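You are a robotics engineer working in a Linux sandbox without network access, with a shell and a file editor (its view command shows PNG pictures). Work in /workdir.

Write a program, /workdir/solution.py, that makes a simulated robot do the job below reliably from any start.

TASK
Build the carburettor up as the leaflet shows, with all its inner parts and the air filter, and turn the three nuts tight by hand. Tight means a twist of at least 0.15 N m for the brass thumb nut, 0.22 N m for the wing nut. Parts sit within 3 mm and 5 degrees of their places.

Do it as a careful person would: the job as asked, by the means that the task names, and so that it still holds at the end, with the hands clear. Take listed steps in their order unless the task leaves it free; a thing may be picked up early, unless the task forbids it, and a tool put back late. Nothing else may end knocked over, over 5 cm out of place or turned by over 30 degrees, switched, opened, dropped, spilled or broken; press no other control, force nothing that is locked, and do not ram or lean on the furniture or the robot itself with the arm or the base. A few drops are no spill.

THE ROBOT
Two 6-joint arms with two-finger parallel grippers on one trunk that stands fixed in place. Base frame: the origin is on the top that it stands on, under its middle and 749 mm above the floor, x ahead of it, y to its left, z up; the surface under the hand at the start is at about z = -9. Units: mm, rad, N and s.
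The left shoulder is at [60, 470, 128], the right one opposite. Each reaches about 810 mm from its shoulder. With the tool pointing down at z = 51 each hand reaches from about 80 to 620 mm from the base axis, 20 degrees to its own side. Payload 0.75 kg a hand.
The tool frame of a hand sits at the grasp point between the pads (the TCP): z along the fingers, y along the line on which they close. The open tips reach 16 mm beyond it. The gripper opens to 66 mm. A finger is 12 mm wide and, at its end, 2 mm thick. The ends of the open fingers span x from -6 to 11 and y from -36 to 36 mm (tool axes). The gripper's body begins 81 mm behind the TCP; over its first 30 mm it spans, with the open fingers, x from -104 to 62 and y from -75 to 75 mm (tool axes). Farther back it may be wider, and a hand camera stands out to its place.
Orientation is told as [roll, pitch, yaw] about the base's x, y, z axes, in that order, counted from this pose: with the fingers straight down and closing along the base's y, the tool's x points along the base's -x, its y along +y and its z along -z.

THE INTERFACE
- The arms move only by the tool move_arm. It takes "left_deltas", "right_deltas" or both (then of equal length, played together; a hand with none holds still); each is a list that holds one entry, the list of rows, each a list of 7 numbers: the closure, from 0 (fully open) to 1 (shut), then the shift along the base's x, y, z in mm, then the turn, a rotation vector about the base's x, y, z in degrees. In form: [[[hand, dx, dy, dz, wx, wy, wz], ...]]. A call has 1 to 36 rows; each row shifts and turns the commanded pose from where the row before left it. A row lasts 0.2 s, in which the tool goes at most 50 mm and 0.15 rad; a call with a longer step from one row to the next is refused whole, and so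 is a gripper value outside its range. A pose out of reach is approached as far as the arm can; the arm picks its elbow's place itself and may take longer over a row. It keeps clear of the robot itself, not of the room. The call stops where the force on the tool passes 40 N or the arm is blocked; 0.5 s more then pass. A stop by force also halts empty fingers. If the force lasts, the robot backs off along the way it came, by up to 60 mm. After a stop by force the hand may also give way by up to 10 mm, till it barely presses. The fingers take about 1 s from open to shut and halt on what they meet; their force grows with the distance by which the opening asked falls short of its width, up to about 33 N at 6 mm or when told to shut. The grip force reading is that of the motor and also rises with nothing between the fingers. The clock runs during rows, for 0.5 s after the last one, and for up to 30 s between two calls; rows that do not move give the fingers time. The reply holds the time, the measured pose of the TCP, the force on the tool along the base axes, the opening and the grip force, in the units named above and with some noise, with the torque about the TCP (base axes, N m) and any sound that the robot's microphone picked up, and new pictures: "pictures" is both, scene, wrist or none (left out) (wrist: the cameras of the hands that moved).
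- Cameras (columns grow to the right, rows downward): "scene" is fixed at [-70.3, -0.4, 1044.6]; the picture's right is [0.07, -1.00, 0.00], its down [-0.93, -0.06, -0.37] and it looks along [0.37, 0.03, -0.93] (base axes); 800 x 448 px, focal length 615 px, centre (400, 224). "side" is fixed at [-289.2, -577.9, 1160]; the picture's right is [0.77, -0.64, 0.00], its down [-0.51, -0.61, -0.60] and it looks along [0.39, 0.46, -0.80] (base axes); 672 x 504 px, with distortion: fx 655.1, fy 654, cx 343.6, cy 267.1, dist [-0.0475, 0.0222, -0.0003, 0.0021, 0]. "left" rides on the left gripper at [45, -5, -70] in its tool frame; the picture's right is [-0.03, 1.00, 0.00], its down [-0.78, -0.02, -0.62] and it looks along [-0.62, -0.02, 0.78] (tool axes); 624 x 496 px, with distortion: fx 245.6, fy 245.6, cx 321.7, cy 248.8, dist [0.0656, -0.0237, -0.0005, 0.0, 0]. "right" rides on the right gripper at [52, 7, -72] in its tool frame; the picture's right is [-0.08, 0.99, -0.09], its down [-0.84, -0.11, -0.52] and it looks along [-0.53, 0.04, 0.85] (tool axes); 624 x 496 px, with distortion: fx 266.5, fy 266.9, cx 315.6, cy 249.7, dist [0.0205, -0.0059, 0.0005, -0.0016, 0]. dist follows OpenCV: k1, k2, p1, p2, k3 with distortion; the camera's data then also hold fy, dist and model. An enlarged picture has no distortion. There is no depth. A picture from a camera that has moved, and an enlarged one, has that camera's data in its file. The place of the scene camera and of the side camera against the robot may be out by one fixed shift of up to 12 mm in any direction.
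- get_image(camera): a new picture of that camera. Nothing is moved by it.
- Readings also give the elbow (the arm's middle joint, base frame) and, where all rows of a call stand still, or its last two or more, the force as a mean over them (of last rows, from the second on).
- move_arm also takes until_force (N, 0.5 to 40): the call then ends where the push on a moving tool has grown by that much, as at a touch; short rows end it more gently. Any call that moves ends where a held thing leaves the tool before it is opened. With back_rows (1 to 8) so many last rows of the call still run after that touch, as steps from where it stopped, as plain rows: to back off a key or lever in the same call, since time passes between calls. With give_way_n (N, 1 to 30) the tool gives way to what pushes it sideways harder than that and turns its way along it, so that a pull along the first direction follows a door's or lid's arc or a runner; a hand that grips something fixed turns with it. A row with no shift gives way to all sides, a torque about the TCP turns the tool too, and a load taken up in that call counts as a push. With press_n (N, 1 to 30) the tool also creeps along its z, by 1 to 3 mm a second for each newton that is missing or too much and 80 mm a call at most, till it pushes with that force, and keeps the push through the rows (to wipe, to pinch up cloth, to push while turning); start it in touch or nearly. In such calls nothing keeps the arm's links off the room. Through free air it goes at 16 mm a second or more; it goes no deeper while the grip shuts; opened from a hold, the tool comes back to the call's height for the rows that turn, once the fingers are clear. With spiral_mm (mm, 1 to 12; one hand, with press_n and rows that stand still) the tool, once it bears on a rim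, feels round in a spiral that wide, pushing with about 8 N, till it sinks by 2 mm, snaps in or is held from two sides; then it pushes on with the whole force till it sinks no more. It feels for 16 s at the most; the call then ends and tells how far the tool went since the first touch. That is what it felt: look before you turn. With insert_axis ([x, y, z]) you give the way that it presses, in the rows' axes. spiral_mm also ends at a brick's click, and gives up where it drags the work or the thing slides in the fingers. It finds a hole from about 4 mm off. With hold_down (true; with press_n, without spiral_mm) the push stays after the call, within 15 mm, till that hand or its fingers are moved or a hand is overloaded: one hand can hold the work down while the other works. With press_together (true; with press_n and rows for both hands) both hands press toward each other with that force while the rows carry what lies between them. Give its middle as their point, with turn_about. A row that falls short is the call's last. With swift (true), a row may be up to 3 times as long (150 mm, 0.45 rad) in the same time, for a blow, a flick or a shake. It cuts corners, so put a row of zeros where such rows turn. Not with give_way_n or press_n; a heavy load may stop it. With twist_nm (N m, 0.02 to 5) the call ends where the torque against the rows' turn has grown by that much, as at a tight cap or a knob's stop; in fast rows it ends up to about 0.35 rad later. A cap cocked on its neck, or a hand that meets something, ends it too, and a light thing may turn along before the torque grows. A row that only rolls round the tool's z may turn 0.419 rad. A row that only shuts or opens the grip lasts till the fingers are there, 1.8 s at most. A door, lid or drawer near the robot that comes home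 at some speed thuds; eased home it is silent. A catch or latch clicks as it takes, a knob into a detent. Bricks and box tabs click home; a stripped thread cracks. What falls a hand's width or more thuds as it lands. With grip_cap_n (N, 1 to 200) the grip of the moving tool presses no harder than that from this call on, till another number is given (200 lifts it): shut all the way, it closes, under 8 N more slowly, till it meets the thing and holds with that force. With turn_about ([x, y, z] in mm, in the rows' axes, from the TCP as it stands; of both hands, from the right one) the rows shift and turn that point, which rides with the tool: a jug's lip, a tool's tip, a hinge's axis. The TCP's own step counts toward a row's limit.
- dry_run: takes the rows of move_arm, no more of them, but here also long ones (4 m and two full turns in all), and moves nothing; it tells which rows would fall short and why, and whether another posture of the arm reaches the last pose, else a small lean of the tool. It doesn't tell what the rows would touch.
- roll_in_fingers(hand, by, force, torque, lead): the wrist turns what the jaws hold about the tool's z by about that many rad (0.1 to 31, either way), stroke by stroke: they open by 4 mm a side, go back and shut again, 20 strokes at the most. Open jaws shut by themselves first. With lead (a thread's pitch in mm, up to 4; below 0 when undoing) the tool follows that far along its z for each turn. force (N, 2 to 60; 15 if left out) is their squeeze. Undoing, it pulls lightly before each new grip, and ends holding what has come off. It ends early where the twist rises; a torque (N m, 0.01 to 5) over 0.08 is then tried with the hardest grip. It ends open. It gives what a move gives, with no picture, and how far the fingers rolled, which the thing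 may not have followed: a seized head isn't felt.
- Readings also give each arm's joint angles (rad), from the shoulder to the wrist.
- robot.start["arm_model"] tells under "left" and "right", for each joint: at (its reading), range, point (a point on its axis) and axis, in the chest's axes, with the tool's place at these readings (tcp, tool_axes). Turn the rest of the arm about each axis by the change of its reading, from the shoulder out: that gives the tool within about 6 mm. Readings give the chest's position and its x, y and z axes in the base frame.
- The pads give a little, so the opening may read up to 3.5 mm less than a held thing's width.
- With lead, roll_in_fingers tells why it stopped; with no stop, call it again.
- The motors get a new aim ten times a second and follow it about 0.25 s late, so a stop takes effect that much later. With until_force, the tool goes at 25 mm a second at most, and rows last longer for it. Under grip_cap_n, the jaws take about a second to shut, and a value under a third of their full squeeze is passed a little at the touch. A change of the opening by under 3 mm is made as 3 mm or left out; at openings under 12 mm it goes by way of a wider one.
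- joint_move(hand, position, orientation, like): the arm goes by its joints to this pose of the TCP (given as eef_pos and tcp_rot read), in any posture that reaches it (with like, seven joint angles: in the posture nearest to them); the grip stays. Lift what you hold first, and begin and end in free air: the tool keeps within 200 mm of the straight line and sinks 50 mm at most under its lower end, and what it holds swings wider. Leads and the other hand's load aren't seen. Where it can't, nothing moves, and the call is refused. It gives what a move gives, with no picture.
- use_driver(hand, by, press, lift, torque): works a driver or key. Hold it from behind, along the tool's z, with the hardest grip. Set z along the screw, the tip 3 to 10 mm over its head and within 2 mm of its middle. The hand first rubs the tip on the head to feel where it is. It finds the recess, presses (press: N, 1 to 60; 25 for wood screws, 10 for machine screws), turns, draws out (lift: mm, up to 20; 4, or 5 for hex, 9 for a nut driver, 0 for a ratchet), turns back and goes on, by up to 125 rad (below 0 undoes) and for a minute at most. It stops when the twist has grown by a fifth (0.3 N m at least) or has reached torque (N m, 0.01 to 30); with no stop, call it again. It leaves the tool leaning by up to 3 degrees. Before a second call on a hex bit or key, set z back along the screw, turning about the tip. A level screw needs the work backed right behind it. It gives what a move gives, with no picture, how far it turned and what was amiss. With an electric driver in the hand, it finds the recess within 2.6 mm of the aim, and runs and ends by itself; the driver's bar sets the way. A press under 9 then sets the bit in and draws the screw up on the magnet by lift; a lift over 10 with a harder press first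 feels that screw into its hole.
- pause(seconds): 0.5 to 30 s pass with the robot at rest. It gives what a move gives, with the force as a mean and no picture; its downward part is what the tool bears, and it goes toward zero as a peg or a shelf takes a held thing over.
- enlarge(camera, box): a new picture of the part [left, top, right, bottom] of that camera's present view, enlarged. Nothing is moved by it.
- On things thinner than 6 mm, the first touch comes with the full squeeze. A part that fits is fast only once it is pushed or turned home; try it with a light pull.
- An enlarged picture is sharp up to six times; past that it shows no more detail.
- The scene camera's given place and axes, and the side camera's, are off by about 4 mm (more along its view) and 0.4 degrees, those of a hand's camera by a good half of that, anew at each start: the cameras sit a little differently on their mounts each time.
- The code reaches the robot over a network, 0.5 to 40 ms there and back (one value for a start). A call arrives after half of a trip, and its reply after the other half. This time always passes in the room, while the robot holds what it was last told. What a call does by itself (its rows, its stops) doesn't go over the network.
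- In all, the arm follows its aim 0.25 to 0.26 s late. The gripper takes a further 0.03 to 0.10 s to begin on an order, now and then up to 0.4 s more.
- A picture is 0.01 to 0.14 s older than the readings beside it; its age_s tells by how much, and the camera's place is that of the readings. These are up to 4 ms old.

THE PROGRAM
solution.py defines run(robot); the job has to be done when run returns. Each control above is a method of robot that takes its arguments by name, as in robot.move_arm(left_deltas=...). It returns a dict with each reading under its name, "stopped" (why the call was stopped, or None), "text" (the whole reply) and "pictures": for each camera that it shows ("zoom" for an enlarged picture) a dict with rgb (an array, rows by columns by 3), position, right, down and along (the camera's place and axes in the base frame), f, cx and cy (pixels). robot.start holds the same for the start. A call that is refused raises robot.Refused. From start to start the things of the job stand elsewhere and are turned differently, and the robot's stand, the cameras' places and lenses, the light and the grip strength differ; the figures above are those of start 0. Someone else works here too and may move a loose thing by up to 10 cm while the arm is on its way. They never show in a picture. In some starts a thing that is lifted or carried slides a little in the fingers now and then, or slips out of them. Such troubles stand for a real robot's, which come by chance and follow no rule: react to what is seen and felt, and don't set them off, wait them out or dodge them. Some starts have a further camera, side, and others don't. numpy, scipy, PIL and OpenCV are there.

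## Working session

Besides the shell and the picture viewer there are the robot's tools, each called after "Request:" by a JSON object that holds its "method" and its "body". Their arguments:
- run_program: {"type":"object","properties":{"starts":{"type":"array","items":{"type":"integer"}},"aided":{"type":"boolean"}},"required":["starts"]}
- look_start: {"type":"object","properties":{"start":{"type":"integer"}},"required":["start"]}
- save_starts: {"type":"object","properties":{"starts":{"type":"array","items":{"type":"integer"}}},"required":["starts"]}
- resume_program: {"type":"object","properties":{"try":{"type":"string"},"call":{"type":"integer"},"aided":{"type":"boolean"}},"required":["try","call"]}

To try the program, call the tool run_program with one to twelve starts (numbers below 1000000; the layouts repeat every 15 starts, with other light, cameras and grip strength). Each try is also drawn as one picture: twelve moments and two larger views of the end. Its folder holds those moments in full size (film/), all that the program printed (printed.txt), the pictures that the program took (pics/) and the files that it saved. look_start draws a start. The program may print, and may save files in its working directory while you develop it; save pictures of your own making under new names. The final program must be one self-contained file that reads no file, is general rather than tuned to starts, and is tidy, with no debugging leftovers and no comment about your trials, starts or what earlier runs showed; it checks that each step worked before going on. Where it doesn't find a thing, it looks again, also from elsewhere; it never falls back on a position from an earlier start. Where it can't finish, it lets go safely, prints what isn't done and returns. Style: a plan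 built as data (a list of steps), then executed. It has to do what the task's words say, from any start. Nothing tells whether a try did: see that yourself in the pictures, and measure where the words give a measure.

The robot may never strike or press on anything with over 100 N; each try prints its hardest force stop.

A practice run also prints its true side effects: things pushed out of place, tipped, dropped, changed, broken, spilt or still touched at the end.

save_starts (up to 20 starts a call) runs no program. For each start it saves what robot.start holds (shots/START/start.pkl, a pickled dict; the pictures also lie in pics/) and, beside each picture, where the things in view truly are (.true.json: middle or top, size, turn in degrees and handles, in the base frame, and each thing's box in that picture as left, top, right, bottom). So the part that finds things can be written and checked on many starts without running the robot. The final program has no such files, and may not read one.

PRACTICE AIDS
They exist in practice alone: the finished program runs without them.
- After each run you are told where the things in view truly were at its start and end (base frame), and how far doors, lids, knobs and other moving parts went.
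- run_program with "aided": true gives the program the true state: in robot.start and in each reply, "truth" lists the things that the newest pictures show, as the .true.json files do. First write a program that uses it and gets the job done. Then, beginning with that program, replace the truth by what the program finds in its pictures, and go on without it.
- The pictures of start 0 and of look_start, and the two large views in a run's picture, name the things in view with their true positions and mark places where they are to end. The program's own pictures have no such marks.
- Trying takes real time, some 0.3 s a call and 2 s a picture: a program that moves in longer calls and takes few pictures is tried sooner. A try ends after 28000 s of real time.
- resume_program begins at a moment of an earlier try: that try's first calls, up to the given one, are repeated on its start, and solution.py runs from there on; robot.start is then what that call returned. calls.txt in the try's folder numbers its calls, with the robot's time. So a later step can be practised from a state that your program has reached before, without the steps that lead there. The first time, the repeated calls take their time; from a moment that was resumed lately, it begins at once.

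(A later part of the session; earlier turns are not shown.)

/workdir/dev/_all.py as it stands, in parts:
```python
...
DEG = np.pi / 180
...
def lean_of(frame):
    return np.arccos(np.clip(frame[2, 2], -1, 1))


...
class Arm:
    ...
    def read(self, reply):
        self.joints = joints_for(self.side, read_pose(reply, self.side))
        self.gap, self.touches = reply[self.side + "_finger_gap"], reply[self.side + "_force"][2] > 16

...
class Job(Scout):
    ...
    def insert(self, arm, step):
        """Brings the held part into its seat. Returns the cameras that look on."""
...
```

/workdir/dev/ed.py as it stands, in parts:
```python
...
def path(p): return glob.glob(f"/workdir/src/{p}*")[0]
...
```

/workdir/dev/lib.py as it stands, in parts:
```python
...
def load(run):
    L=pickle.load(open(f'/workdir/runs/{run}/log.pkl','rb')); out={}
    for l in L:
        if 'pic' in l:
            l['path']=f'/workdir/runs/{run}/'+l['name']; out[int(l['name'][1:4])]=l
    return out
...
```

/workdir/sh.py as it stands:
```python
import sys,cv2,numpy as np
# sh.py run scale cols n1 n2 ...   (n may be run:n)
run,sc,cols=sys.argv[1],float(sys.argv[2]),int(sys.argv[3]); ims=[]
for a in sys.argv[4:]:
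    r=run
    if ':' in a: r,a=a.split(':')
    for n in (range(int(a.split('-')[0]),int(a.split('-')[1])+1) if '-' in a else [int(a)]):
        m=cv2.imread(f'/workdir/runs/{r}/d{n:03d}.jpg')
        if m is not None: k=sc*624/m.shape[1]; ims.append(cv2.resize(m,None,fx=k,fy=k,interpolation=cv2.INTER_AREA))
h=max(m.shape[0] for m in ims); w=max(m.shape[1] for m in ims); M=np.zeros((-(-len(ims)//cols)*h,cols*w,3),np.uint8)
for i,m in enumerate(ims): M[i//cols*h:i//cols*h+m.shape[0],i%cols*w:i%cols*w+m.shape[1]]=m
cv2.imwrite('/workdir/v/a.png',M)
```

```bash
cd /workdir && for r in 044_start209 044_start239 044_start224 040_start179 028_start134 036_start151 029_start139; do echo $r; ./lg $r 3 11 11 | grep -B3 -A12 "|  shut" | grep -E "reply r|shut|at grip|follow r|travel r" | cut -c1-150 | head -24; done; cat src/50_arm.py
```

```text
044_start209
238|  at grip right [ 0.33 0. -0.65]
239|    reply r F [-0.8, -1.1, 4.8] T [0.04, 0.15, 0.14] gap 38.10 32.90
239|  shut 38.10 of 37.71
240|    reply r F [1.6, -0.5, -8.9] T [0.08, 0.13, 0.16] gap 38.10 33.00
240|   follow r 5 miss [ 0.51 0.18 -1.66] q [ 2.85 -5.21 4.14 -6.71 -1.39 3.45] way [-0. -1. -1. 1. 1. -1.] aim [ 0.02 0.06 -0.01 -0.29 0.07 0.05]
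240|  travel right [132. 174.19 165.3 ] spare 0.02 rows 38
241|    reply r F [1.0, 0.5, 0.5] T [0.03, 0.1, 0.06] gap 0.00 22.10
243|    reply r F [0.4, 0.9, 0.4] T [0.08, 0.15, 0.11] gap 0.00 21.70
244|    reply r F [0.4, -1.8, -0.9] T [0.12, 0.04, 0.11] gap 45.10 0.00
245|    reply r F [-0.3, 0.5, -5.0] T [0.16, 0.01, 0.13] gap 45.10 0.10
245|   follow r 10 miss [ 0.94 -0.83 -2.12] q [ 3.16 3.83 -9.74 -2.59 6.73 5.51] way [ 0. -1. -1. 1. 1. -1.] aim [0. 0. 0. 0. 0. 0.]
246|    reply r F [0.4, 1.9, -2.0] T [0.05, 0.1, 0.04] gap 65.90 0.10
289|  at grip right [ 0.49 -0.58 -0.92]
290|    reply r F [-1.9, 1.0, 4.4] T [-0.07, -0.11, -0.17] gap 38.10 33.10
290|  shut 38.10 of 37.71
291|    reply r F [0.3, 0.2, -10.9] T [-0.03, 0.15, 0.11] gap 38.10 32.70
291|   follow r 5 miss [ 1.31 -0.67 -3.27] q [ 4.33 -4.37 -4.83 -0.03 8.02 5.87] way [-0. -1. -1. 1. 1. -1.] aim [ 1.66 1.15 2.41 -0.51 2.34 -14.16]
291|  travel right [129.18 169.68 159.8 ] spare 0.05 rows 53
292|    reply r F [-0.3, 0.1, 0.8] T [0.0, 0.14, 0.08] gap 0.00 26.10
294|    reply r F [1.2, -1.0, 0.0] T [0.0, 0.15, 0.09] gap 0.00 25.90
295|    reply r F [-0.3, -0.2, 0.3] T [-0.03, -0.12, -0.03] gap 45.50 0.20
296|    reply r F [0.4, 0.0, -3.9] T [0.09, 0.02, 0.15] gap 45.50 0.00
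296|   follow r 10 miss [ 0.67 -1.06 -2.29] q [ 1. 2.69 -9.7 -1.18 5.22 1.92] way [ 0. -1. -1. 1. 1. -1.] aim [0. 0. 0. 0. 0. 0.]
297|    reply r F [0.5, 0.0, -4.8] T [0.14, -0.01, 0.14] gap 65.90 0.10
044_start239
109|  at grip right [ 0.71 -1.15 -0.39]
110|    reply r F [0.9, -1.9, 4.9] T [0.05, 0.1, 0.06] gap 38.30 22.90
110|  shut 38.30 of 37.75
111|    reply r F [-0.1, -0.1, -8.0] T [0.02, 0.15, 0.14] gap 38.30 22.80
111|   follow r 5 miss [ 0.49 0.4 -2.23] q [ 3.29 -4.08 -0.18 -2.24 5.29 -1.01] way [-0. -1. -1. 1. 1. -1.] aim [ 0.03 0.06 0.05 -0.17 0.16 0.04]
112|  travel right [130.75 169.87 159.52] spare 1.60 rows 57
113|    reply r F [-1.1, 0.7, 0.6] T [-0.2, 0.07, -0.09] gap 38.30 23.00
114|    reply r F [0.9, -14.0, -5.0] T [-0.15, 0.02, -0.1] gap 38.30 22.80
114|   follow r 57 miss [2.1 2.45 6.85] q [ 4.96 0.46 17.56 -6.81 1.15 3.26] way [ 1. 1. -1. 1. -1. 1.] aim [ 0.03 0.05 0.05 -0.16 0.16 0.04]
044_start224
99|  at grip right [ 1. 0.18 -0.97]
100|    reply r F [0.4, -2.4, 4.8] T [0.15, 0.2, 0.13] gap 38.50 27.40
100|  shut 38.50 of 37.36
101|    reply r F [0.2, 0.0, -7.6] T [0.06, 0.16, 0.13] gap 38.50 27.10
101|   follow r 5 miss [ 0.81 -0.54 -3.64] q [ 0.96 -8.42 -1.19 -0.95 1.13 -2.49] way [-0. -1. -1. 1. 1. -1.] aim [ 0.04 0.04 0.05 -0.16 0.14 0.08]
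102|  travel right [128.86 172.59 158.74] spare 0.03 rows 52
103|    reply r F [-0.9, 1.4, 1.0] T [-0.11, -0.04, -0.13] gap 38.50 26.90
104|    reply r F [0.2, -14.7, -5.3] T [-0.13, 0.01, -0.07] gap 38.50 27.30
104|   follow r 52 miss [2.34 0.88 7.11] q [ 6. 11.96 -3.19 -3.65 14.03 5.1 ] way [ 1. 1. -1. 1. -1. 1.] aim [ 0.04 0.04 0.06 -0.17 0.14 0.08]
040_start179
524|  at grip right [-0.55 0.23 -0.22]
525|    reply r F [-2.3, -0.5, 6.2] T [-0.01, -0.04, -0.06] gap 38.40 26.00
525|  shut 38.40 of 37.44
526|    reply r F [1.3, -0.6, -8.5] T [0.09, 0.17, 0.17] gap 38.40 26.10
526|   follow r 5 miss [0.09 0.33 0.36] q [ 2.25 0.85 2.8 -5.27 0.25 -1.34] way [-0. -1. -1. 1. 1. -1.] aim [ 0.02 -0.04 -0.05 0.23 0.12 -0. ]
527|  travel right [132.21 173.58 167.22] spare 1.13 rows 38
528|    reply r F [-0.1, -12.5, -5.4] T [0.12, -0.01, 0.1] gap 38.40 26.00
529|    reply r F [1.9, -16.0, -5.3] T [0.15, 0.08, 0.12] gap 38.40 25.90
529|   follow r 38 miss [2.24 0.71 5.39] q [ 4.88 7.06 1.32 -2.87 7.31 4.15] way [ 1. 1. -1. 1. 1. -1.] aim [ 0.02 -0.04 -0.05 0.22 0.12 0. ]
028_start134
529|  at grip right [0.36 0.35 0.51]
530|    reply r F [1.0, -2.2, 6.1] T [0.13, 0.2, 0.14] gap 38.20 33.30
530|  shut 38.20 of 37.52
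531|    reply r F [-0.1, -0.6, -8.8] T [0.05, 0.17, 0.17] gap 38.20 33.20
531|   follow r 5 miss [ 1.82 -0.61 -3.67] q [ 2.56 -7.18 -3.65 -0.12 1.43 3.16] way [-0. -1. -1. 1. 1. -1.] aim [-0.02 0.01 0.02 0.01 0.01 -0.02]
532|  travel right [131.18 173.9 167.69] spare 5.10 rows 31
533|    reply r F [-0.2, 3.3, 0.1] T [-0.14, 0.13, -0.14] gap 38.20 33.60
533|   follow r 31 miss [2.41 2.75 8.33] q [ 4.02 5.79 6.86 6.69 13.77 -9.49] way [ 1. 1. 1. -1. -1. -1.] aim [-0.02 0. 0.02 0.04 0.02 -0.02]
036_start151
571|  at grip right [ 0.14 -0.06 -0.41]
572|    reply r F [-3.1, -1.0, 7.5] T [-0.18, -0.28, -0.19] gap 36.70 32.90
572|  shut 36.70 of 36.19
573|    reply r F [1.5, 1.8, -8.4] T [0.13, 0.13, 0.11] gap 36.70 32.70
573|   follow r 5 miss [ 0.38 -0.05 0.52] q [ 5.92 1.25 3.82 -16.73 -3.87 13.52] way [-0. -1. -1. 1. 1. -1.] aim [ 0. -0.02 0.48 -0.39 -0.01 -0.04]
574|  travel right [176.83 116.87 160.07] spare 10.12 rows 22
575|    reply r F [-1.0, -7.3, -5.0] T [0.16, -0.02, 0.03] gap 0.00 25.70
577|    reply r F [0.0, -8.2, -4.4] T [0.17, -0.02, 0.01] gap 0.00 25.50
578|    reply r F [-0.9, -7.7, -4.3] T [0.11, -0.05, -0.01] gap 44.30 0.10
029_start139
818|  at grip right [-0.17 -0.35 -0.08]
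819|    reply r F [-1.1, 0.3, 5.6] T [-0.02, -0.02, 0.11] gap 38.10 22.90
819|  shut 38.10 of 37.52
820|    reply r F [2.1, -0.3, -9.7] T [0.06, -0.08, -0.15] gap 38.10 22.90
820|   follow r 5 miss [-0.36 -0.4 -1.65] q [-1.59 -7.76 0.08 3.32 1.04 -6.7 ] way [-0. -1. -1. -1. 1. 1.] aim [ 0.04 -0. -0.08 0.05 0.22 0.08]
821|  travel right [256.69 67.04 171.44] spare 20.00 rows 16
822|    reply r F [-3.8, -11.2, -5.6] T [0.13, 0.07, 0.01] gap 38.10 22.20
822|   follow r 16 miss [0.52 0.73 3.87] q [ 1.83 1.43 8.83 -4.27 -3.83 4.99] way [ 1. 1. -1. -1. 1. 1.] aim [ 0.04 -0. -0.09 0.06 0.19 0.06]
# ---------------------------------------------------------------------------------------------
# One arm. Its joints sag, and friction holds each of them until the command leads it by some
# slack. So moves are planned for the joints, and each command is given the lead that it needs.
# ---------------------------------------------------------------------------------------------

WIDE_OPEN = 66.0
FAST, SLOW, CREEP = 34.0, 8.0, 3.0
DOWN = [0, 0, -1]
STIFFNESS = 1.3
FINGERTIP = np.array([3.4, 0, 16])
OUT_OF_REACH = "out of reach"

# What makes up the lead: usual values and their deviations, in thousandths.
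LEAD_TERMS = {
    "aim": ([0] * 6, [3000, 3000, 7000, 12, 12, 8]),
    "rest": ([0, 4, 11.4, 0, 0, 0], [1, 3, 3, 1, 1, 1]),
    "slack": ([2, 14, 7, 2.3, 3.5, 2], [1, 4, 2, 1, 1.2, 1]),
    "sag": ([0, -58, -59, -60, -60, 0], [0, 12, 5, 20, 20, 0]),
    "load": ([0, -40, -60, -150, -150, 0], [0, 30, 40, 100, 100, 0]),
}


class Mishap(Exception):
    """Something did not go as it should; the step may be tried again."""


class Missing(Mishap):
    """A thing is not to be found, from any side."""


class Lead:
    """How far each joint's command has to lead it: a linear model under a Kalman filter."""

    def __init__(self, side):
        usual, deviations = np.array(list(LEAD_TERMS.values())).transpose(1, 0, 2).reshape(2, -1) / 1000
        self.side, self.state, self.spread = side, usual, np.diag(deviations ** 2)

    def forget_aim(self, doubt):
        """The aim that the robot holds is now known only this well, from 0 (exactly) to 1."""
        self.state[:6] = self.spread[:6] = self.spread[:, :6] = 0
        self.spread[:6, :6] = np.diag(doubt * np.array(LEAD_TERMS["aim"][1]) / 1000) ** 2

    def terms(self, joints, way, weight):
        at_tips, levers = jacobian(self.side, joints), -jacobian(self.side, joints, (0, 0, -100))[2] / 1000
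        friction = np.array([1, 0.2 + 2 * abs(levers[1]), 1, 1, 1, 1])
        return np.hstack([np.linalg.pinv(at_tips), np.eye(6), np.diag(way * friction), np.diag(levers),
                          np.diag(-weight * at_tips[2] / 1000)])

    def learn(self, terms, leads, noise, travelled):
        self.spread[6:12, 6:12] += np.eye(6) * 1e-6 * min(0.1 + 3 * travelled, 2)
        expected = terms @ self.spread @ terms.T + np.eye(len(leads)) * noise ** 2
        gain = self.spread @ terms.T @ np.linalg.inv(expected)
        self.state = self.state + gain @ (leads - terms @ self.state)
        self.spread = self.spread - gain @ terms @ self.spread


class Arm:
    def __init__(self, robot, side, calibration):
        self.robot, self.side, self.calibration = robot, side, calibration
        self.read(robot.start)
        self.aim, self.lead, self.way = read_pose(robot.start, side), Lead(side), np.zeros(6)
        self.closure = float(np.clip(1 - self.gap / WIDE_OPEN, 0, 1))
        self.moment, self.halt, self.load = 0, None, None

    def read(self, reply):
        self.joints = joints_for(self.side, read_pose(reply, self.side))
        self.gap, self.touches = reply[self.side + "_finger_gap"], reply[self.side + "_force"][2] > 16

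    def offsets(self, joints):
        return self.calibration.offsets(self.side, joints, self.moment)

    @property
    def tool(self):
        """Where the tool truly is."""
        return tool_at(self.side, self.joints + self.offsets(self.joints))

    def joints_at(self, tool):
        """What the joints read when the tool truly has this pose."""
        joints = joints_for(self.side, tool)
        return joints - self.offsets(joints - self.offsets(joints))

    def after(self, reply, pressed=False):
        """Takes in the reply to a move. After a stop or a press the robot has an aim of its own."""
        self.read(reply)
        self.moment += 1
        dbg_reply(self, reply)  #D
        self.halt = reply["stopped"] or (OUT_OF_REACH if OUT_OF_REACH in reply["text"] else None)
        if pressed or self.halt:
            self.lead.forget_aim(1.0)
            self.aim = self.easy_aim(self.joints) if self.halt else read_pose(reply, self.side)
            self.way = np.zeros(6)

    def easy_aim(self, joints):
        """The aim under which the arm rests in this posture and pushes on nothing."""
        return tool_at(self.side, joints + self.lead.terms(joints, np.zeros(6), 0) @ self.lead.state)

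    def fix_aim(self):
        """Rows only shift the aim; a move by the joints sets it, so that it is known exactly."""
        angles = Rotation.from_matrix((self.aim @ FINGERS_DOWN)[:3, :3]).as_euler("xyz")
        with suppress(self.robot.Refused):
            reply = self.robot.joint_move(hand=self.side, position=self.aim[:3, 3].tolist(),
                                          orientation=angles.tolist())
            self.lead.forget_aim(0.02)
            self.after(reply)

    def send(self, aims, **options):
        """Commands the aims one after the other, in rows that are short enough."""
        rows, starts = [], []
        for aim in aims:
            change = difference(aim, self.aim)
            rolls = norm(change[:3]) < 0.04 and norm(np.cross(change[3:], aim[:3, 2])) < 0.001
            for left in range(int(max(norm(change[:3]) / 48, norm(change[3:]) / (0.4 if rolls else 0.145))) + 1, 0, -1):
                shift, turn = (difference(aim, self.aim) / left).reshape(2, 3)
                shift, turn = shift.round(1), turn.round(4)
                rows.append([self.closure, *shift.tolist(), *(turn / DEG).tolist()])
                starts.append(self.aim)
                self.aim = nudged(self.aim, np.r_[shift, turn])
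        for first in range(0, len(rows), 36):
            try:
                reply = self.robot.move_arm(**{self.side + "_deltas": [rows[first:first + 36]]}, **options)
            except self.robot.Refused as refusal:
                self.aim = starts[first]
                raise Mishap(f"a move of the {self.side} arm was refused ({refusal})") from refusal
            self.after(reply, "press_n" in options)
            if self.halt:
                break
        return reply

    def follow(self, path, careful=True, free=True):
        """Takes the joints along the path, a row for each entry. A free move touches nothing."""
        command, start, joints, aims = joints_for(self.side, self.aim), self.joints, self.joints, []
        weight, run = self.load.kind.weight if self.load else 0.0, np.zeros(6)
        for target in path:
            moving = np.abs(target - joints) > 4e-4
            turning = moving & (np.sign(target - joints) != self.way)
            self.way = np.where(moving, np.sign(target - joints), self.way)
            terms = self.lead.terms(target, self.way, weight)
            lead, run = terms @ self.lead.state, run * ~turning + moving * np.abs(target - joints)
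            if careful and turning.any():
                aims.append(tool_at(self.side, np.where(moving, joints + lead, command)))
            command, joints = np.where(moving, target + lead, command), np.where(moving, target, joints)
            aims.append(tool_at(self.side, command))
        self.send(aims + aims[-1:])
        if self.halt:
            raise Mishap(f"the {self.side} arm did not get there ({self.halt})")
        dbg("   follow", self.side[0], len(aims), "miss", difference(tool_at(self.side, self.joints), tool_at(self.side, joints))[:3], "q", 1e3 * (joints - self.joints), "way", self.way * (run > 0), "aim", self.lead.state[:6] * [1, 1, 1, 1e3, 1e3, 1e3], level=2)  #D
        dbg_data("follow", self.side, command, self.joints, self.way, run, weight, careful, free, self.lead.state.copy())  #D
        if free and not self.touches and np.abs(joints - self.joints).max() < 0.08:
            self.lead.learn(terms[run > 0.003], (command - self.joints)[run > 0.003],
                            0.002 if careful else 0.003, norm(joints - start))

    def slide(self, goal, step=SLOW, free=True):
        """Moves the tool in a straight line, by so many mm a row. Returns what is left to go."""
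        start = self.tool
        change, offsets = difference(goal, start), self.offsets(self.joints)
        count = int(max(norm(change[:3]), 150 * norm(change[3:])) / step) + 1
        self.follow([joints_for(self.side, nudged(start, change * (k + 1) / count)) - offsets
                     for k in range(count)], free=free)
        return difference(goal, tool_at(self.side, self.joints + offsets))

    def rise(self, height, step=SLOW, free=True):
        return self.slide(raised(self.tool, height), step, free)

    def run_up(self, goal):
        """A change of posture that lifts the tool off the goal and in which every joint takes part."""
        joints = joints_for(self.side, goal)

        def enough(change):
            return np.sign(change + 0.001) * np.maximum(np.abs(change), 0.007)

        change = enough(joints_for(self.side, raised(goal, 7)) - joints)
        slopes = jacobian(self.side, joints, (0, 0, 25))[:2]
        change[3:5] -= np.linalg.solve(slopes[:, 3:5], slopes @ change)
        return enough(change)

    def settle(self, goal, within):
        """Brings the tool to the goal. Short steps stick, so each try starts afresh from above."""
        target, back = self.joints_at(goal), self.run_up(goal)
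        if norm(difference(goal, self.tool)[:3]) > 15:
            self.slide(raised(goal, 7), 1.5 * SLOW)
        for attempt in range(5):
            self.follow([target + share * back for share in (1, 1, 0.66, 0.33, 0)])
            left = difference(tool_at(self.side, target), tool_at(self.side, self.joints))
            if left[2] < -5.5 and self.touches:
                self.rise(25, free=False)
                raise Mishap(f"something is in the way of the {self.side} hand")
            if max(norm(left[:2]), abs(left[2]) / 3) < within * (1 + attempt / 4) or self.touches:
                break
        dbg("  settled", attempt + 1, left[:3], level=2)  #D

    def leeway(self, tools):
        """By how much the robot would let the tool go on towards the arm's foot after these poses."""
        inward = unit((SHOULDERS[self.side] - tools[-1][:3, 3]) * (1, 1, 0))
        path = [self.joints_at(tool) for tool in tools + [pose(inward * 2 * k) @ tools[-1] for k in range(1, 9)]]
        path = list(np.linspace(self.joints, path[0], 5)[1:-1]) + path
        aims = [self.aim] + [self.easy_aim(joints) for joints in path]
        rows = [[self.closure, *(difference(b, a) / np.repeat([1, DEG], 3)).tolist()] for a, b in zip(aims, aims[1:])]
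        try:
            text = self.robot.dry_run(**{self.side + "_deltas": [rows]})["text"]
        except self.robot.Refused:
            return 0
        listed = text.partition("fall short:")[2].partition("(")[0] if "robot's body" in text else ""
        short = map(int, re.findall(r"\d+", listed))
        return 2 * (min((row for row in short if row > 3), default=len(rows) + 1) - len(tools) - 4)

    def feel_for_hole(self):
        """Presses down in a small spiral, and eases off again."""
        self.send([self.aim] * 12, press_n=8, insert_axis=DOWN, spiral_mm=2)
        dbg("  pressed", self.tool[:3, 3])  #D
        if not self.halt:
            self.send([self.aim] * 8, press_n=1, insert_axis=DOWN)

    def push(self, goal, force):
        """Pushes down to the goal with about this force, and counters the drift of the soft joints."""
        depth = self.tool[2, 3] - goal[2, 3] + force / STIFFNESS
        for down in [2] * int(depth / 2) + [0]:
            drift = difference(goal, self.tool) * (1, 1, 0, 1, 1, 0)
            self.send([nudged(raised(self.aim, -down), drift)])
            dbg("    push", difference(self.tool, goal) * [1, 1, 1, 57, 57, 57], level=2)  #D
            if self.halt:
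                break
        self.relax()

    def relax(self):
        self.way = np.zeros(6)
        self.send([self.easy_aim(self.joints)])

    def roll(self, angle, step=0.39, **options):
        """Turns the tool about its own axis. Returns the torque that opposes a clockwise turn."""
        turns = np.linspace(0, angle, int(abs(angle) / step) + 2)[1:]
        reply = self.send([self.aim @ upright(yaw=turn) for turn in turns], **options)
        self.way[5] = 0
        return -self.tool[:3, 2] @ reply[self.side + "_ft_torque"]

    def holds(self, width):
        return width - 4.5 < self.gap < width + 2.5

    def open_to(self, gap):
        self.closure = float(np.clip(1 - gap / WIDE_OPEN, 0, 1))
        self.send([self.aim])

    def shut(self, squeeze):
        self.closure = 1.0
        self.send([self.aim] * 3, grip_cap_n=squeeze)
```

```bash
cd /workdir && cat runs/043_start209/printed.txt | head; python sh.py 044_start239 1.0 3 49 50 044_start224:43 044_start224:44 044_start211:47 044_start211:48; ls runs/044_start209/film; sed -n 150,231p src/20_shapes.py
```

```text
Trouble: the booster venturi is not where it was.
Traceback (most recent call last):
  File "solution.py", line 2449, in run
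    if not job.carry_out(steps[0]):
           ~~~~~~~~~~~~~^^^^^^^^^^
  File "solution.py", line 2396, in carry_out
00_0s.png
01_34s.png
02_69s.png
03_128s.png
04_171s.png
05_278s.png
06_448s.png
07_579s.png
08_752s.png
09_983s.png
10_1321s.png
11_1557s.png
class Solid:
    """Prisms at the size that the parts have at this start."""
    prisms: list
    scale: float = 1.0

    @cached_property
    def skin(self):
        points = np.concatenate([apply(prism.frame, prism.rims[0]) for prism in self.prisms])
        return points[spread_over(len(points), 200)] * self.scale

    @cached_property
    def core(self):
        return np.concatenate([prism.core for prism in self.prisms]) * self.scale

    @cached_property
    def middle(self):
        return (self.skin.min(0) + self.skin.max(0)) / 2

    @cached_property
    def radius(self):
        return norm(self.skin - self.middle, axis=1).max()

    def distance(self, frame, points):
        """How far each point is from the solid; exact up to NEAR."""
        points = apply(inverse(frame), points)
        out = norm(points - self.middle, axis=1) - self.radius
        near = out < NEAR
        if near.any():
            local = points[near] / self.scale
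            out[near] = self.scale * np.min([prism.distance(local) for prism in self.prisms], axis=0)
        return out

    def eye(self, frame, picture):
        return apply(inverse(frame), picture.eye) / self.scale

    def hides(self, frame, picture, points, margin=0.0):
        local, eye = apply(inverse(frame), points) / self.scale, self.eye(frame, picture)
        return np.any([prism.hides(local, eye, margin) for prism in self.prisms], axis=0)

    def edges(self, frame, picture):
        """The edge samples in view, in the base frame: places, directions and weights."""
        found = [prism.edges(self.eye(frame, picture)) for prism in self.prisms]
        points, along, outer = map(np.concatenate, zip(*found))
        points = apply(frame, points * self.scale)
        seen = ~self.hides(frame, picture, points)
        return points[seen], along[seen] @ frame[:3, :3].T, np.where(outer[seen], 1.0, 0.5)


@dataclass
class Hand:
    """The gripper in the tool's frame, opened this far."""
    gap: float

    # Sections through a finger: z, x from and to, y from and to (outwards from the gap).
    SECTIONS = [(16, -1.7, 8.45, 0, 1.3), (-20, -10.1, 18.55, 1.3, 8.4),
                (-40, -15, 24.2, 2, 17), (-52, -18, 27.5, 2.4, 50)]
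    # Points that fill the camera and the gripper's body.
    CAMERA = lattice((24, 12), (34, 17), (22, 22)) + (60, 0, -78)
    BODY = np.r_[at_height(lattice((83, 83 / 7), (75, 12.5)), 60),
                 lattice((83, 83 / 3), (75, 25), (20, 20))] + (-21, 0, -141)

    @cached_property
    def fingers(self):
        """The corners, by finger and section."""
        corners = np.array([[(far, inner, z), (near, inner, z), (near, outer, z), (far, outer, z)]
                            for z, far, near, inner, outer in self.SECTIONS]) + (0, self.gap / 2, 0)
        return np.array([corners, corners * (1, -1, 1)])

    @cached_property
    def skin(self):
        rings = np.concatenate([self.fingers, (self.fingers + np.roll(self.fingers, 1, 2)) / 2], 2)
        fingers = [np.linspace(rings[:, k], rings[:, k + 1], count)[k > 0:] for k, count in enumerate((10, 3, 3))]
        return np.r_[np.concatenate(fingers).reshape(-1, 3), self.CAMERA, self.BODY]

    def edges(self, frame, picture):
        ends = [(finger[0, 0], finger[0, 1]) for finger in self.fingers]
        ends += [(finger[0, k], finger[1, k]) for finger in self.fingers for k in range(3)]
        points = np.concatenate([np.linspace(*line, 22)[1:-1] for line in ends])
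        along = np.repeat([unit(last - first) for first, last in ends], 20, axis=0)
        return apply(frame, points), along @ frame[:3, :3].T, np.ones(len(points))
```

View /workdir/v/a.png

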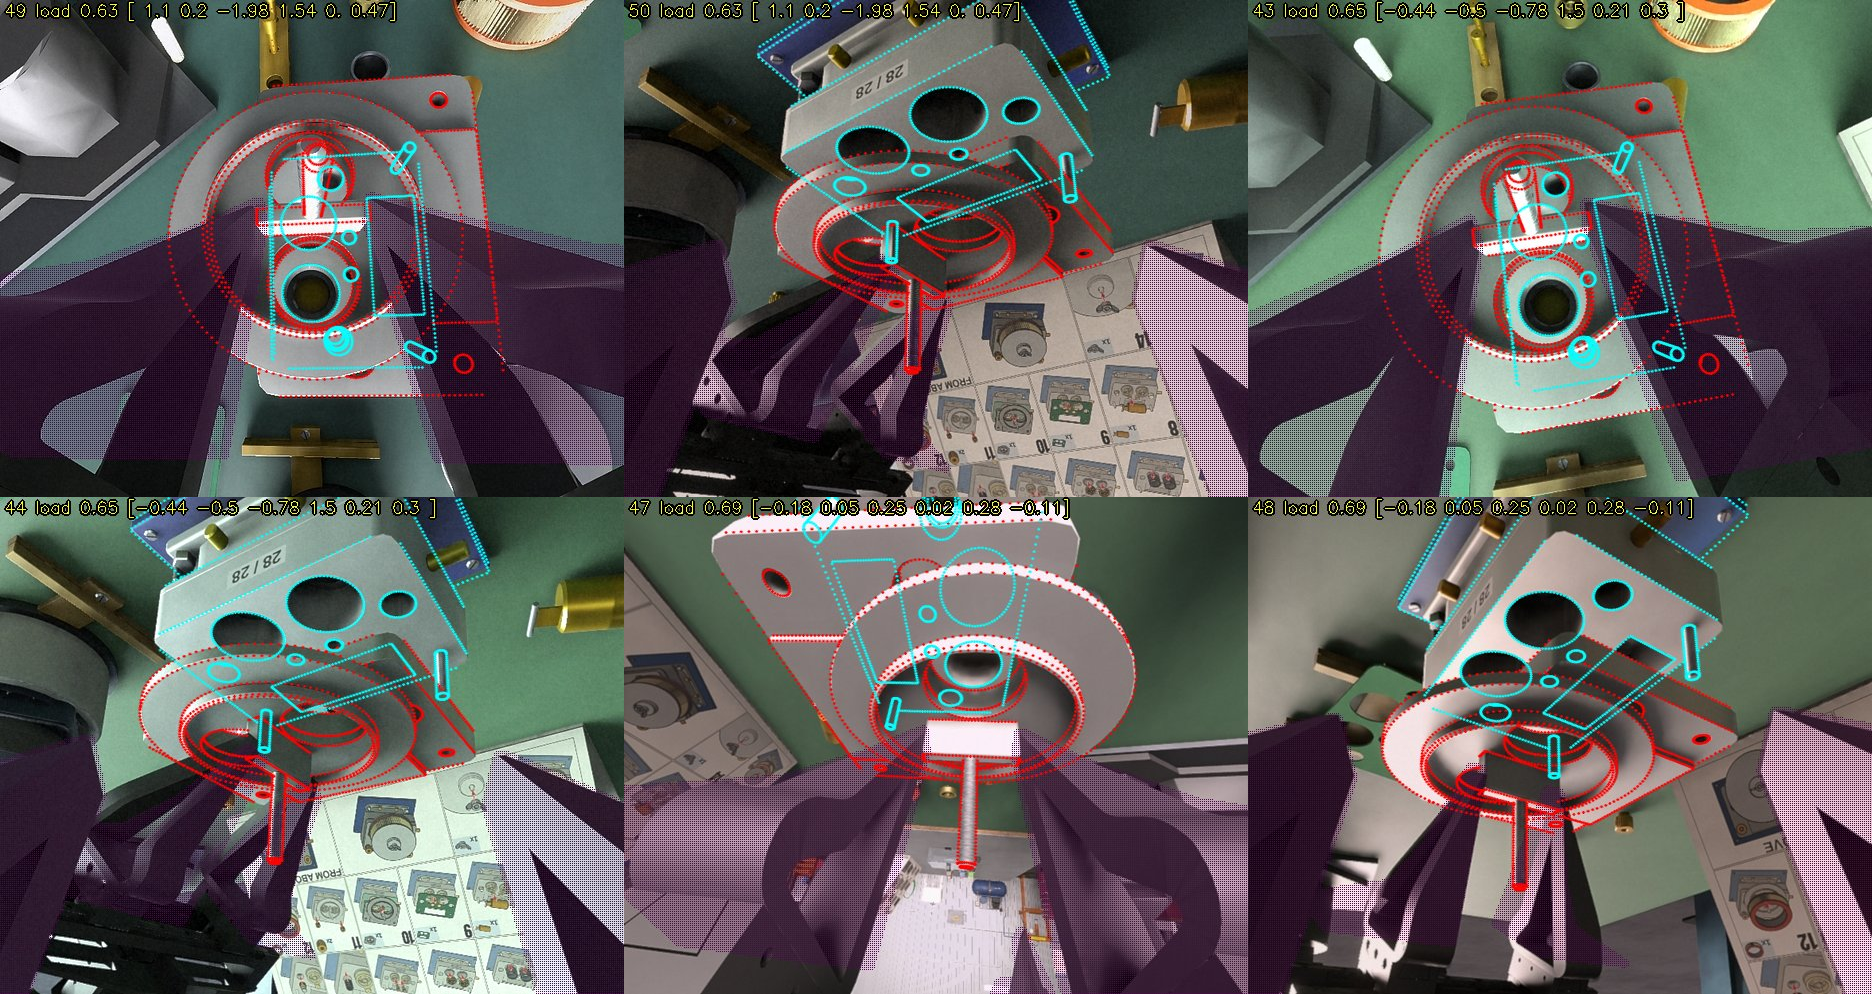

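```bash
cd /workdir && sed -n 200,331p src/70_planning.py; cat > dev/swing.py <<'EOF'
import sys; sys.path.insert(0,'/workdir/dev')
from lib import *
run=sys.argv[1]
f=open(f'/workdir/runs/{run}/data.pkl','rb')
L=open(f'/workdir/runs/{run}/log.txt').read()
for k in range(1,20):
    try: i,frame,rows=pickle.load(open(f'/workdir/runs/{run}/tracepics{k}.pkl','rb'))
    except Exception: break
    if lean_of(frame)>0: print(k,frame[:3,3],lean_of(frame)/DEG, 'gravity in part', -frame[2,:3])
EOF
python dev/swing.py 044_start209; python dev/swing.py 036_start151
```

```text
    middle, solid, others = bench.middle(thing), bench.solid(thing.kind), bench.things(but=thing)
    hands = [tool @ FINGERS_DOWN @ pose(-FINGERTIP) for frame in all_ways(upright(*middle[:2], bench.level + 6), 16)
             for tilt in (0.15, 0.45, 0.63) for tool in all_ways(frame @ pose(turn=(0, tilt, 0)), 12)]
    hands = [(arm, tool) for arm, tool in product(bench.arms.values(), hands)
             if strain(arm.side, tool) < 3 and clearance(bench, others, [tool], 0) > 0]
    spots, options = bench.free_spots(solid.radius + 18), []
    for way, back in product((turn[:3, 0] for turn in all_ways(pose(), 16)), (10, 30)):
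        track = middle + np.outer((0, 20, 40, 55), way)
        room, headroom = bench.room(track), bench.room(track + (0, 0, 110))
        cost = back / 20 + norm(spots - track[-1], axis=1).min(initial=500) / 40 - min(headroom[-1], 130) / 8
        for arm, tool in hands if room[1:].min() > min(room[0], solid.radius) else ():
            tools = [pose(way * shift) @ tool for shift in np.linspace(-back, 55, 4) - solid.radius]
            tools = [tools[0] @ upright(z=-30), *tools, tools[-1] @ upright(z=-30)]
            options.append((cost + tool[2, 2] + max(strain(arm.side, one) for one in tools), (arm, tools)))

    def further_cost(option):
        on_the_way_down = clearance(bench, [(solid, thing.frame)], option[1][:2], 0) - 4
        return crowding(min(on_the_way_down, clearance(bench, others, option[1], 0)), 10)

    return cheapest(options, further_cost)[1]


def viewpoint(point, heading, back, up, tilt):
    """The tool's pose with its camera so far behind and above the point, facing along heading."""
    return upright(*point, heading) @ pose((-back, 0, up), (0, -tilt, 0)) @ FINGERS_DOWN @ pose((-50, 0, 70))


def heading_to(side, point):
    return np.arctan2(*(point - SHOULDERS[side])[1::-1])


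def joint_path(side, corners):
    """Rows of joint angles along the straight pieces between these postures."""
    path = []
    for first, last in zip(corners, corners[1:]):
        tools = [tool_at(side, joints) for joints in np.linspace(first, last, 5)]
        changes = np.array([difference(b, a) for a, b in zip(tools, tools[1:])])
        rows = max(norm(changes[:, :3], axis=1).sum() / FAST, norm(changes[:, 3:], axis=1).sum() / 0.13)
        path += list(np.linspace(first, last, int(rows) + 2)[1:])
    return path


def lifted(side, joints, height, inward):
    """The posture with the tool at least so high and drawn towards the shoulder, or None."""
    tool = tool_at(side, np.clip(joints, JOINT_RANGE[0] + 0.07, JOINT_RANGE[1] - 0.07))
    outward = unit((tool[:3, 3] - SHOULDERS[side]) * (1, 1, 0))
    for shift in np.r_[0, 20, -20, 40, -40, 70, -70, 100, -100] + inward:
        moved_tool = pose(-shift * outward) @ raised(tool, max(0.0, height - tool[2, 3]))
        if strain(side, moved_tool) < NEVER:
            return joints_for(side, moved_tool)
    return None


def arches(bench, arm, first, last):
    """The corners of plain ways between two postures: up, across and down. A load goes round rather than over."""
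    far = norm((tool_at(arm.side, first) - tool_at(arm.side, last))[:2, 3]) > 40
    heights = [0] * (not far) + list(min(bench.unseen_height, 140) + np.array([58, 88, 118, 158, 208, 258, 318]))
    shapes = product(heights, (0, 100, 200, -100))
    for height, inward in sorted(shapes, key=lambda one: one[0] + abs(one[1]) * (0.35 if arm.load else 4)):
        up, over = ([lifted(arm.side, one, bench.level + height, shift) for one in (first, last)]
                    for shift in (0, inward))
        if all(one is not None for one in up + over):
            yield np.array([up[0], *over, up[1]] if inward else up)
    yield np.linspace(first, last, 4)[1:3]


def lowered(side, path, allowed):
    """The corners of ways under this path, the lowest first, that keep to where allowed(tools) is true."""
    tools, heights = [tool_at(side, joints) for joints in path], []
    for tool in tools:
        ladder = np.array([raised(tool, -drop) for drop in np.arange(8, max(tool[2, 3] - 50, 9), 8)])
        free = allowed(ladder) & [strain(side, one) < NEVER for one in ladder]
        heights.append(tool[2, 3] - 8 * np.cumprod(free).sum())
    places = np.array(tools)[:, :3, 3]
    apart = cdist(places[:, :2], places[:, :2])
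    drops = places[:, 2] - np.max(heights - 1.5 * apart, axis=1)
    for margin in 0, 10, 20, 40:
        yield [joints_for(side, raised(tools[k], margin - drops[k])) if drops[k] > margin else path[k]
               for k in np.flatnonzero(apart[[0, -1]].min(0) > 16)]


def plan_route(bench, arm, goal):
    """The clearance to spare and a joint path to the goal: a plain way or one bent at random. Loads go low."""
    side, obstacles, ends = arm.side, bench.obstacles(arm), np.array([arm.tool, goal])
    first, last = arm.joints + arm.offsets(arm.joints), joints_for(side, goal)
    at_ends = np.minimum(clearances(bench, obstacles, ends, arm.gap, arm.load), 12) - 3

    def spares(tools):
        away = norm((tools[:, None] - ends)[..., :3, 3] * (1, 1, 0.15), axis=2)
        needed = np.minimum((at_ends + 0.35 * away).min(1), 22)
        return clearances(bench, obstacles, tools, arm.gap, arm.load) - needed

    def high_enough(tools):
        beyond = (tools[:, None] - ends)[..., :3, 3]
        foot = apply(tools[0] @ arm.load.frame, bench.solid(arm.load.kind).skin)[:, 2].min() - tools[0, 2, 3]
        return ((beyond[..., 2] + norm(beyond[..., :2], axis=2) > 0).all(1)
                & (tools[:, 2, 3] + foot > bench.level + bench.unseen_height) & (spares(tools) > 3))

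    def rate(corners):
        path = joint_path(side, [first, *corners, last])
        frames = np.array([link_frames(side, joints) for joints in path])
        links = np.linspace(frames[:, 1:5, :3, 3], frames[:, 2:6, :3, 3], 8).reshape(-1, 3)
        gaps = [solid.distance(frame, links).min() - 35 for solid, frame in bench.leaflet]
        return min([*spares(frames[:, -1]), *gaps]), path, corners

    best, chance = (-NEVER, None, None), np.random.default_rng(0)
    for corners in arches(bench, arm, first, last):
        best = max(best, rate(corners), key=itemgetter(0))
        if best[0] >= 0:
            break
    for _ in range(300):
        corners = best[2] + chance.normal(0, chance.choice([0.05, 0.15, 0.4]), best[2].shape) * (1, 1, 1, 1, 1, 3)
        if best[0] < 0 and all(strain(side, tool_at(side, joints)) < NEVER for joints in corners):
            best = max(best, rate(np.clip(corners, *JOINT_RANGE)), key=itemgetter(0))
    if arm.load and best[0] >= 0:
        best = next((way for way in map(rate, lowered(side, [first, *best[1]], high_enough)) if way[0] >= 0), best)
    return best[:2]


def travel(bench, arm, goal, route=None):
    """Takes the arm to the goal. If it knocks against something, later ways keep higher."""
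    spare, path = route or plan_route(bench, arm, goal)
    dbg("  travel", arm.side, goal[:3, 3], "spare", spare, "rows", len(path or ()), level=2 if spare >= 0 else 1)  #D
    if spare < -14:
        raise Mishap(f"the {arm.side} arm has no free way")
    offsets = np.linspace(arm.offsets(arm.joints), path[-1] - arm.joints_at(goal), len(path))
    try:
        arm.follow(path - offsets, careful=False)
    finally:
        bench.unseen_height += 50 * ("force" in (arm.halt or ""))


7 [  51.76 -109.92  167.05] 4.718462056661255 gravity in part [-0.08 -0.03 -1.  ]
8 [  51.47 -108.16  130.68] 4.763385827731891 gravity in part [ 0.07  0.04 -1.  ]
9 [ -13.9  -255.49   82.02] 27.821055614826342 gravity in part [-0.15  0.44 -0.88]
10 [180.13  82.26 152.4 ] 9.189118886805636 gravity in part [ 0.02  0.16 -0.99]
1 [167.42  87.94 225.52] 0.22974721740688162 gravity in part [-0.  0. -1.]
```

```bash
cd /workdir && ./lg 044_start209 2 -1 -1 | grep -E "pic|surprise|calibrated" | cut -c1-200; for r in runs/036_* runs/040_* runs/044_*; do echo -n "$(basename $r) "; grep -h "fingers 0" $r/log.txt | sed 's/.*fingers//' | tr '\n' ' '; echo; done; python sh.py 044_start209 1.0 3 11 13 64 71 78 85
```

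```text
25|  pic 1 scene body 0.89 [-0.95 0.11 3.97 0.37 -0.21 -0.03]
26|  pic 2 side body 0.82 [ 9.87 5.77 -7.76 -0.01 -0.11 0.28]
29|  pic 3 left body 0.87 [39.79 11.69 1.36 2.4 -7.72 -1.9 ]
30|  pic 4 fingers 0.72 [ 0.49 2.08 -1.88]
32|  pic 5 left body 0.88 [-0.6 -1.97 -0.45 -0.26 -0.97 0.08]
33|  pic 6 fingers 0.72 [-0.01 0.05 0.05]
35|  pic 7 left body 0.89 [-0.2 0.01 -0.09 0.02 -0.28 -0.17]
37|  pic 8 left body 0.93 [-0.68 -0.17 -0.22 -0.18 -0.08 -0.01]
39|  pic 9 left body 0.86 [-0.78 -0.48 0.08 -0.29 0.39 -0.3 ]
43|  pic 10 right body 0.81 [19.94 3.73 2.66 -1.58 -4.16 1.36]
44|  pic 11 fingers 0.47 [6.83 2.44 4.59]
46|  pic 12 right body 0.80 [-1.12 -0.07 -1.37 -0.11 -0.2 -0.04]
47|  pic 13 fingers 0.68 [ 2.28 -1.9 -6.04]
49|  pic 14 right body 0.81 [-0.22 4.43 1.08 -0.29 0.77 0.26]
49|  surprise right 49.56
50|  pic 15 fingers 0.68 [ 2.28 -1.9 -6.08]
52|  pic 16 right body 0.85 [-2.92 0.93 0.12 -0.63 -0.6 0.04]
53|  pic 17 fingers 0.68 [ 2.19 -1.74 -6.28]
55|  pic 18 right body 0.86 [ 1.47 0.89 -0.38 -0.25 0.84 0.17]
55|  surprise right 26.17
56|  pic 19 fingers 0.75 [ 2.12 -1.25 -6.6 ]
58|calibrated [155.17 161.76 65.95] -128.33 scale 96.80 level -3.75 14 [ 3.26 -1.01 0.3 -8.22 0.71 1.39] [-1.03 -0.7 1.61 4.19 -1.4 0.49]
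58|  pic 20 stock
58|  pic 21 stock
60|  pic 22 confirm rack 0.56 [235.09 352.47 -6.17] [-4.11 0.6 -1.32 1.68 1.76 -0.36]
036_start150  0.67 [ 1.26 2.03 -0.4 ]  0.74 [-0.04 0.16 0.04]  0.69 [-0.68 1.04 4.52]  0.68 [-0.04 -0.06 0.02] 
036_start151  0.70 [-1.2 0.56 4.05]  0.73 [-0.11 0.16 0.16]  0.67 [-1.57 -2.54 -2.15]  0.70 [-0.08 -0.1 0.08] 
036_start152  0.68 [-1.35 1.47 0.7 ]  0.69 [-0.06 0.13 0.11]  0.73 [ 2.78 -0.88 0.76]  0.75 [-0. -0.04 0.02] 
036_start153  0.73 [ 1.27 0.55 -4.57]  0.70 [ 0.05 -0.03 -0.06]  0.72 [ 0.36 -1.31 0.31]  0.72 [-0.03 -0.04 0.06] 
036_start154  0.67 [-1.08 -1.37 3.7 ]  0.64 [0.03 0.06 0.04]  0.70 [-0.26 2.4 -0.18]  0.70 [ 0.04 0.08 -0.09] 
036_start155  0.68 [-2.19 -0.04 3.8 ]  0.73 [-0.03 0.12 0.06]  0.66 [-0.78 -1.08 1.92]  0.66 [-0.05 -0.11 0.13] 
036_start157  0.72 [-0.59 1.36 4.01]  0.73 [-0.05 0.09 0.07]  0.59 [ 0.46 -0.02 1.44]  0.67 [-0.03 -0.04 0.03] 
036_start159  0.67 [-0.76 0.19 -1.4 ]  0.68 [ 0.01 -0.02 -0.03]  0.71 [0.3 1.62 2.37]  0.65 [-0.01 -0.01 0.06] 
040_start166  0.73 [ 1.66 -0.35 -0.69]  0.71 [-0.04 0.01 -0.01]  0.74 [-2.57 -1.54 -0.28]  0.74 [-0.03 -0.06 0.06] 
040_start173  0.71 [-2.5 0.07 0.94]  0.70 [-0.05 0.11 0.15]  0.68 [0.17 1.52 2.65]  0.69 [-0.01 0.01 0.04] 
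040_start175  0.72 [-1.68 0.38 1.37]  0.68 [-0.02 0.06 0.03]  0.76 [ 0.81 -2.46 4.23]  0.74 [-0.08 -0.14 0.15] 
040_start176  0.71 [-2.57 -0.18 3.06]  0.73 [-0.01 0.05 0.06]  0.67 [ 0.14 -2.41 1.89]  0.67 [-0.08 -0.09 0.19] 
040_start178  0.64 [-1.17 -1.22 1.58]  0.62 [ 0.02 0. -0.01]  0.67 [ 1.29 0.53 -0.97]  0.67 [-0.01 0.04 0.01] 
040_start179  0.77 [2.09 2.7 2.62]  0.76 [-0.03 0.11 0.14]  0.68 [8.44 4.09 2.5 ]  0.66 [ 0.07 0.16 -0.12] 
040_start186  0.74 [ 1.23 -0.92 0.1 ]  0.70 [ 0.02 0.02 -0.01]  0.65 [-1.51 0.66 -2.45]  0.66 [ 0.02 0.03 -0.03] 
040_start191  0.72 [ 1.84 -3.01 -1.61]  0.71 [ 0.03 -0.11 -0.11]  0.75 [ 4.68 -0.7 -3.25]  0.73 [ 0.01 0.03 -0. ] 
044_start196  0.76 [ 2.1 0.32 -3.06]  0.70 [-0.04 0.01 -0.02]  0.71 [-3.05 -1.44 2.37]  0.70 [-0.02 -0.14 0.1 ] 
044_start209  0.72 [ 0.49 2.08 -1.88]  0.72 [-0.01 0.05 0.05]  0.47 [6.83 2.44 4.59]  0.68 [ 2.28 -1.9 -6.04]  0.68 [ 2.28 -1.9 -6.08]  0.68 [ 2.19 -1.74 -6.28]  0.75 [ 2.12 -1.25 -6.6 ] 
044_start211  0.71 [ 1.19 -0.05 3.62]  0.71 [-0. 0.04 0.06]  0.72 [-0.95 -2.61 0.19]  0.73 [-0.05 -0.12 0.13] 
044_start220  0.70 [ 1.45 -0.42 -1.8 ]  0.69 [ 0.02 0. -0.03]  0.74 [ 0.76 -0.7 -0.12]  0.73 [-0.02 -0.01 0.01] 
044_start224  0.66 [0.31 1. 1.14]  0.72 [-0.04 0.09 0.11]  0.68 [ 8.36 -0.51 2.51]  0.70 [0.05 0.01 0.01] 
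044_start239  0.74 [ 2.61 4.14 -4.09]  0.69 [-0.04 0.09 0.11]  0.38 [7.2 1.9 2.46]  0.52 [7.66 1.59 3.71]  0.74 [ 2. -2.13 -5.8 ]  0.77 [ 1.94 -1.98 -5.91]  0.77 [ 1.89 -1.43 -6.24] 
```

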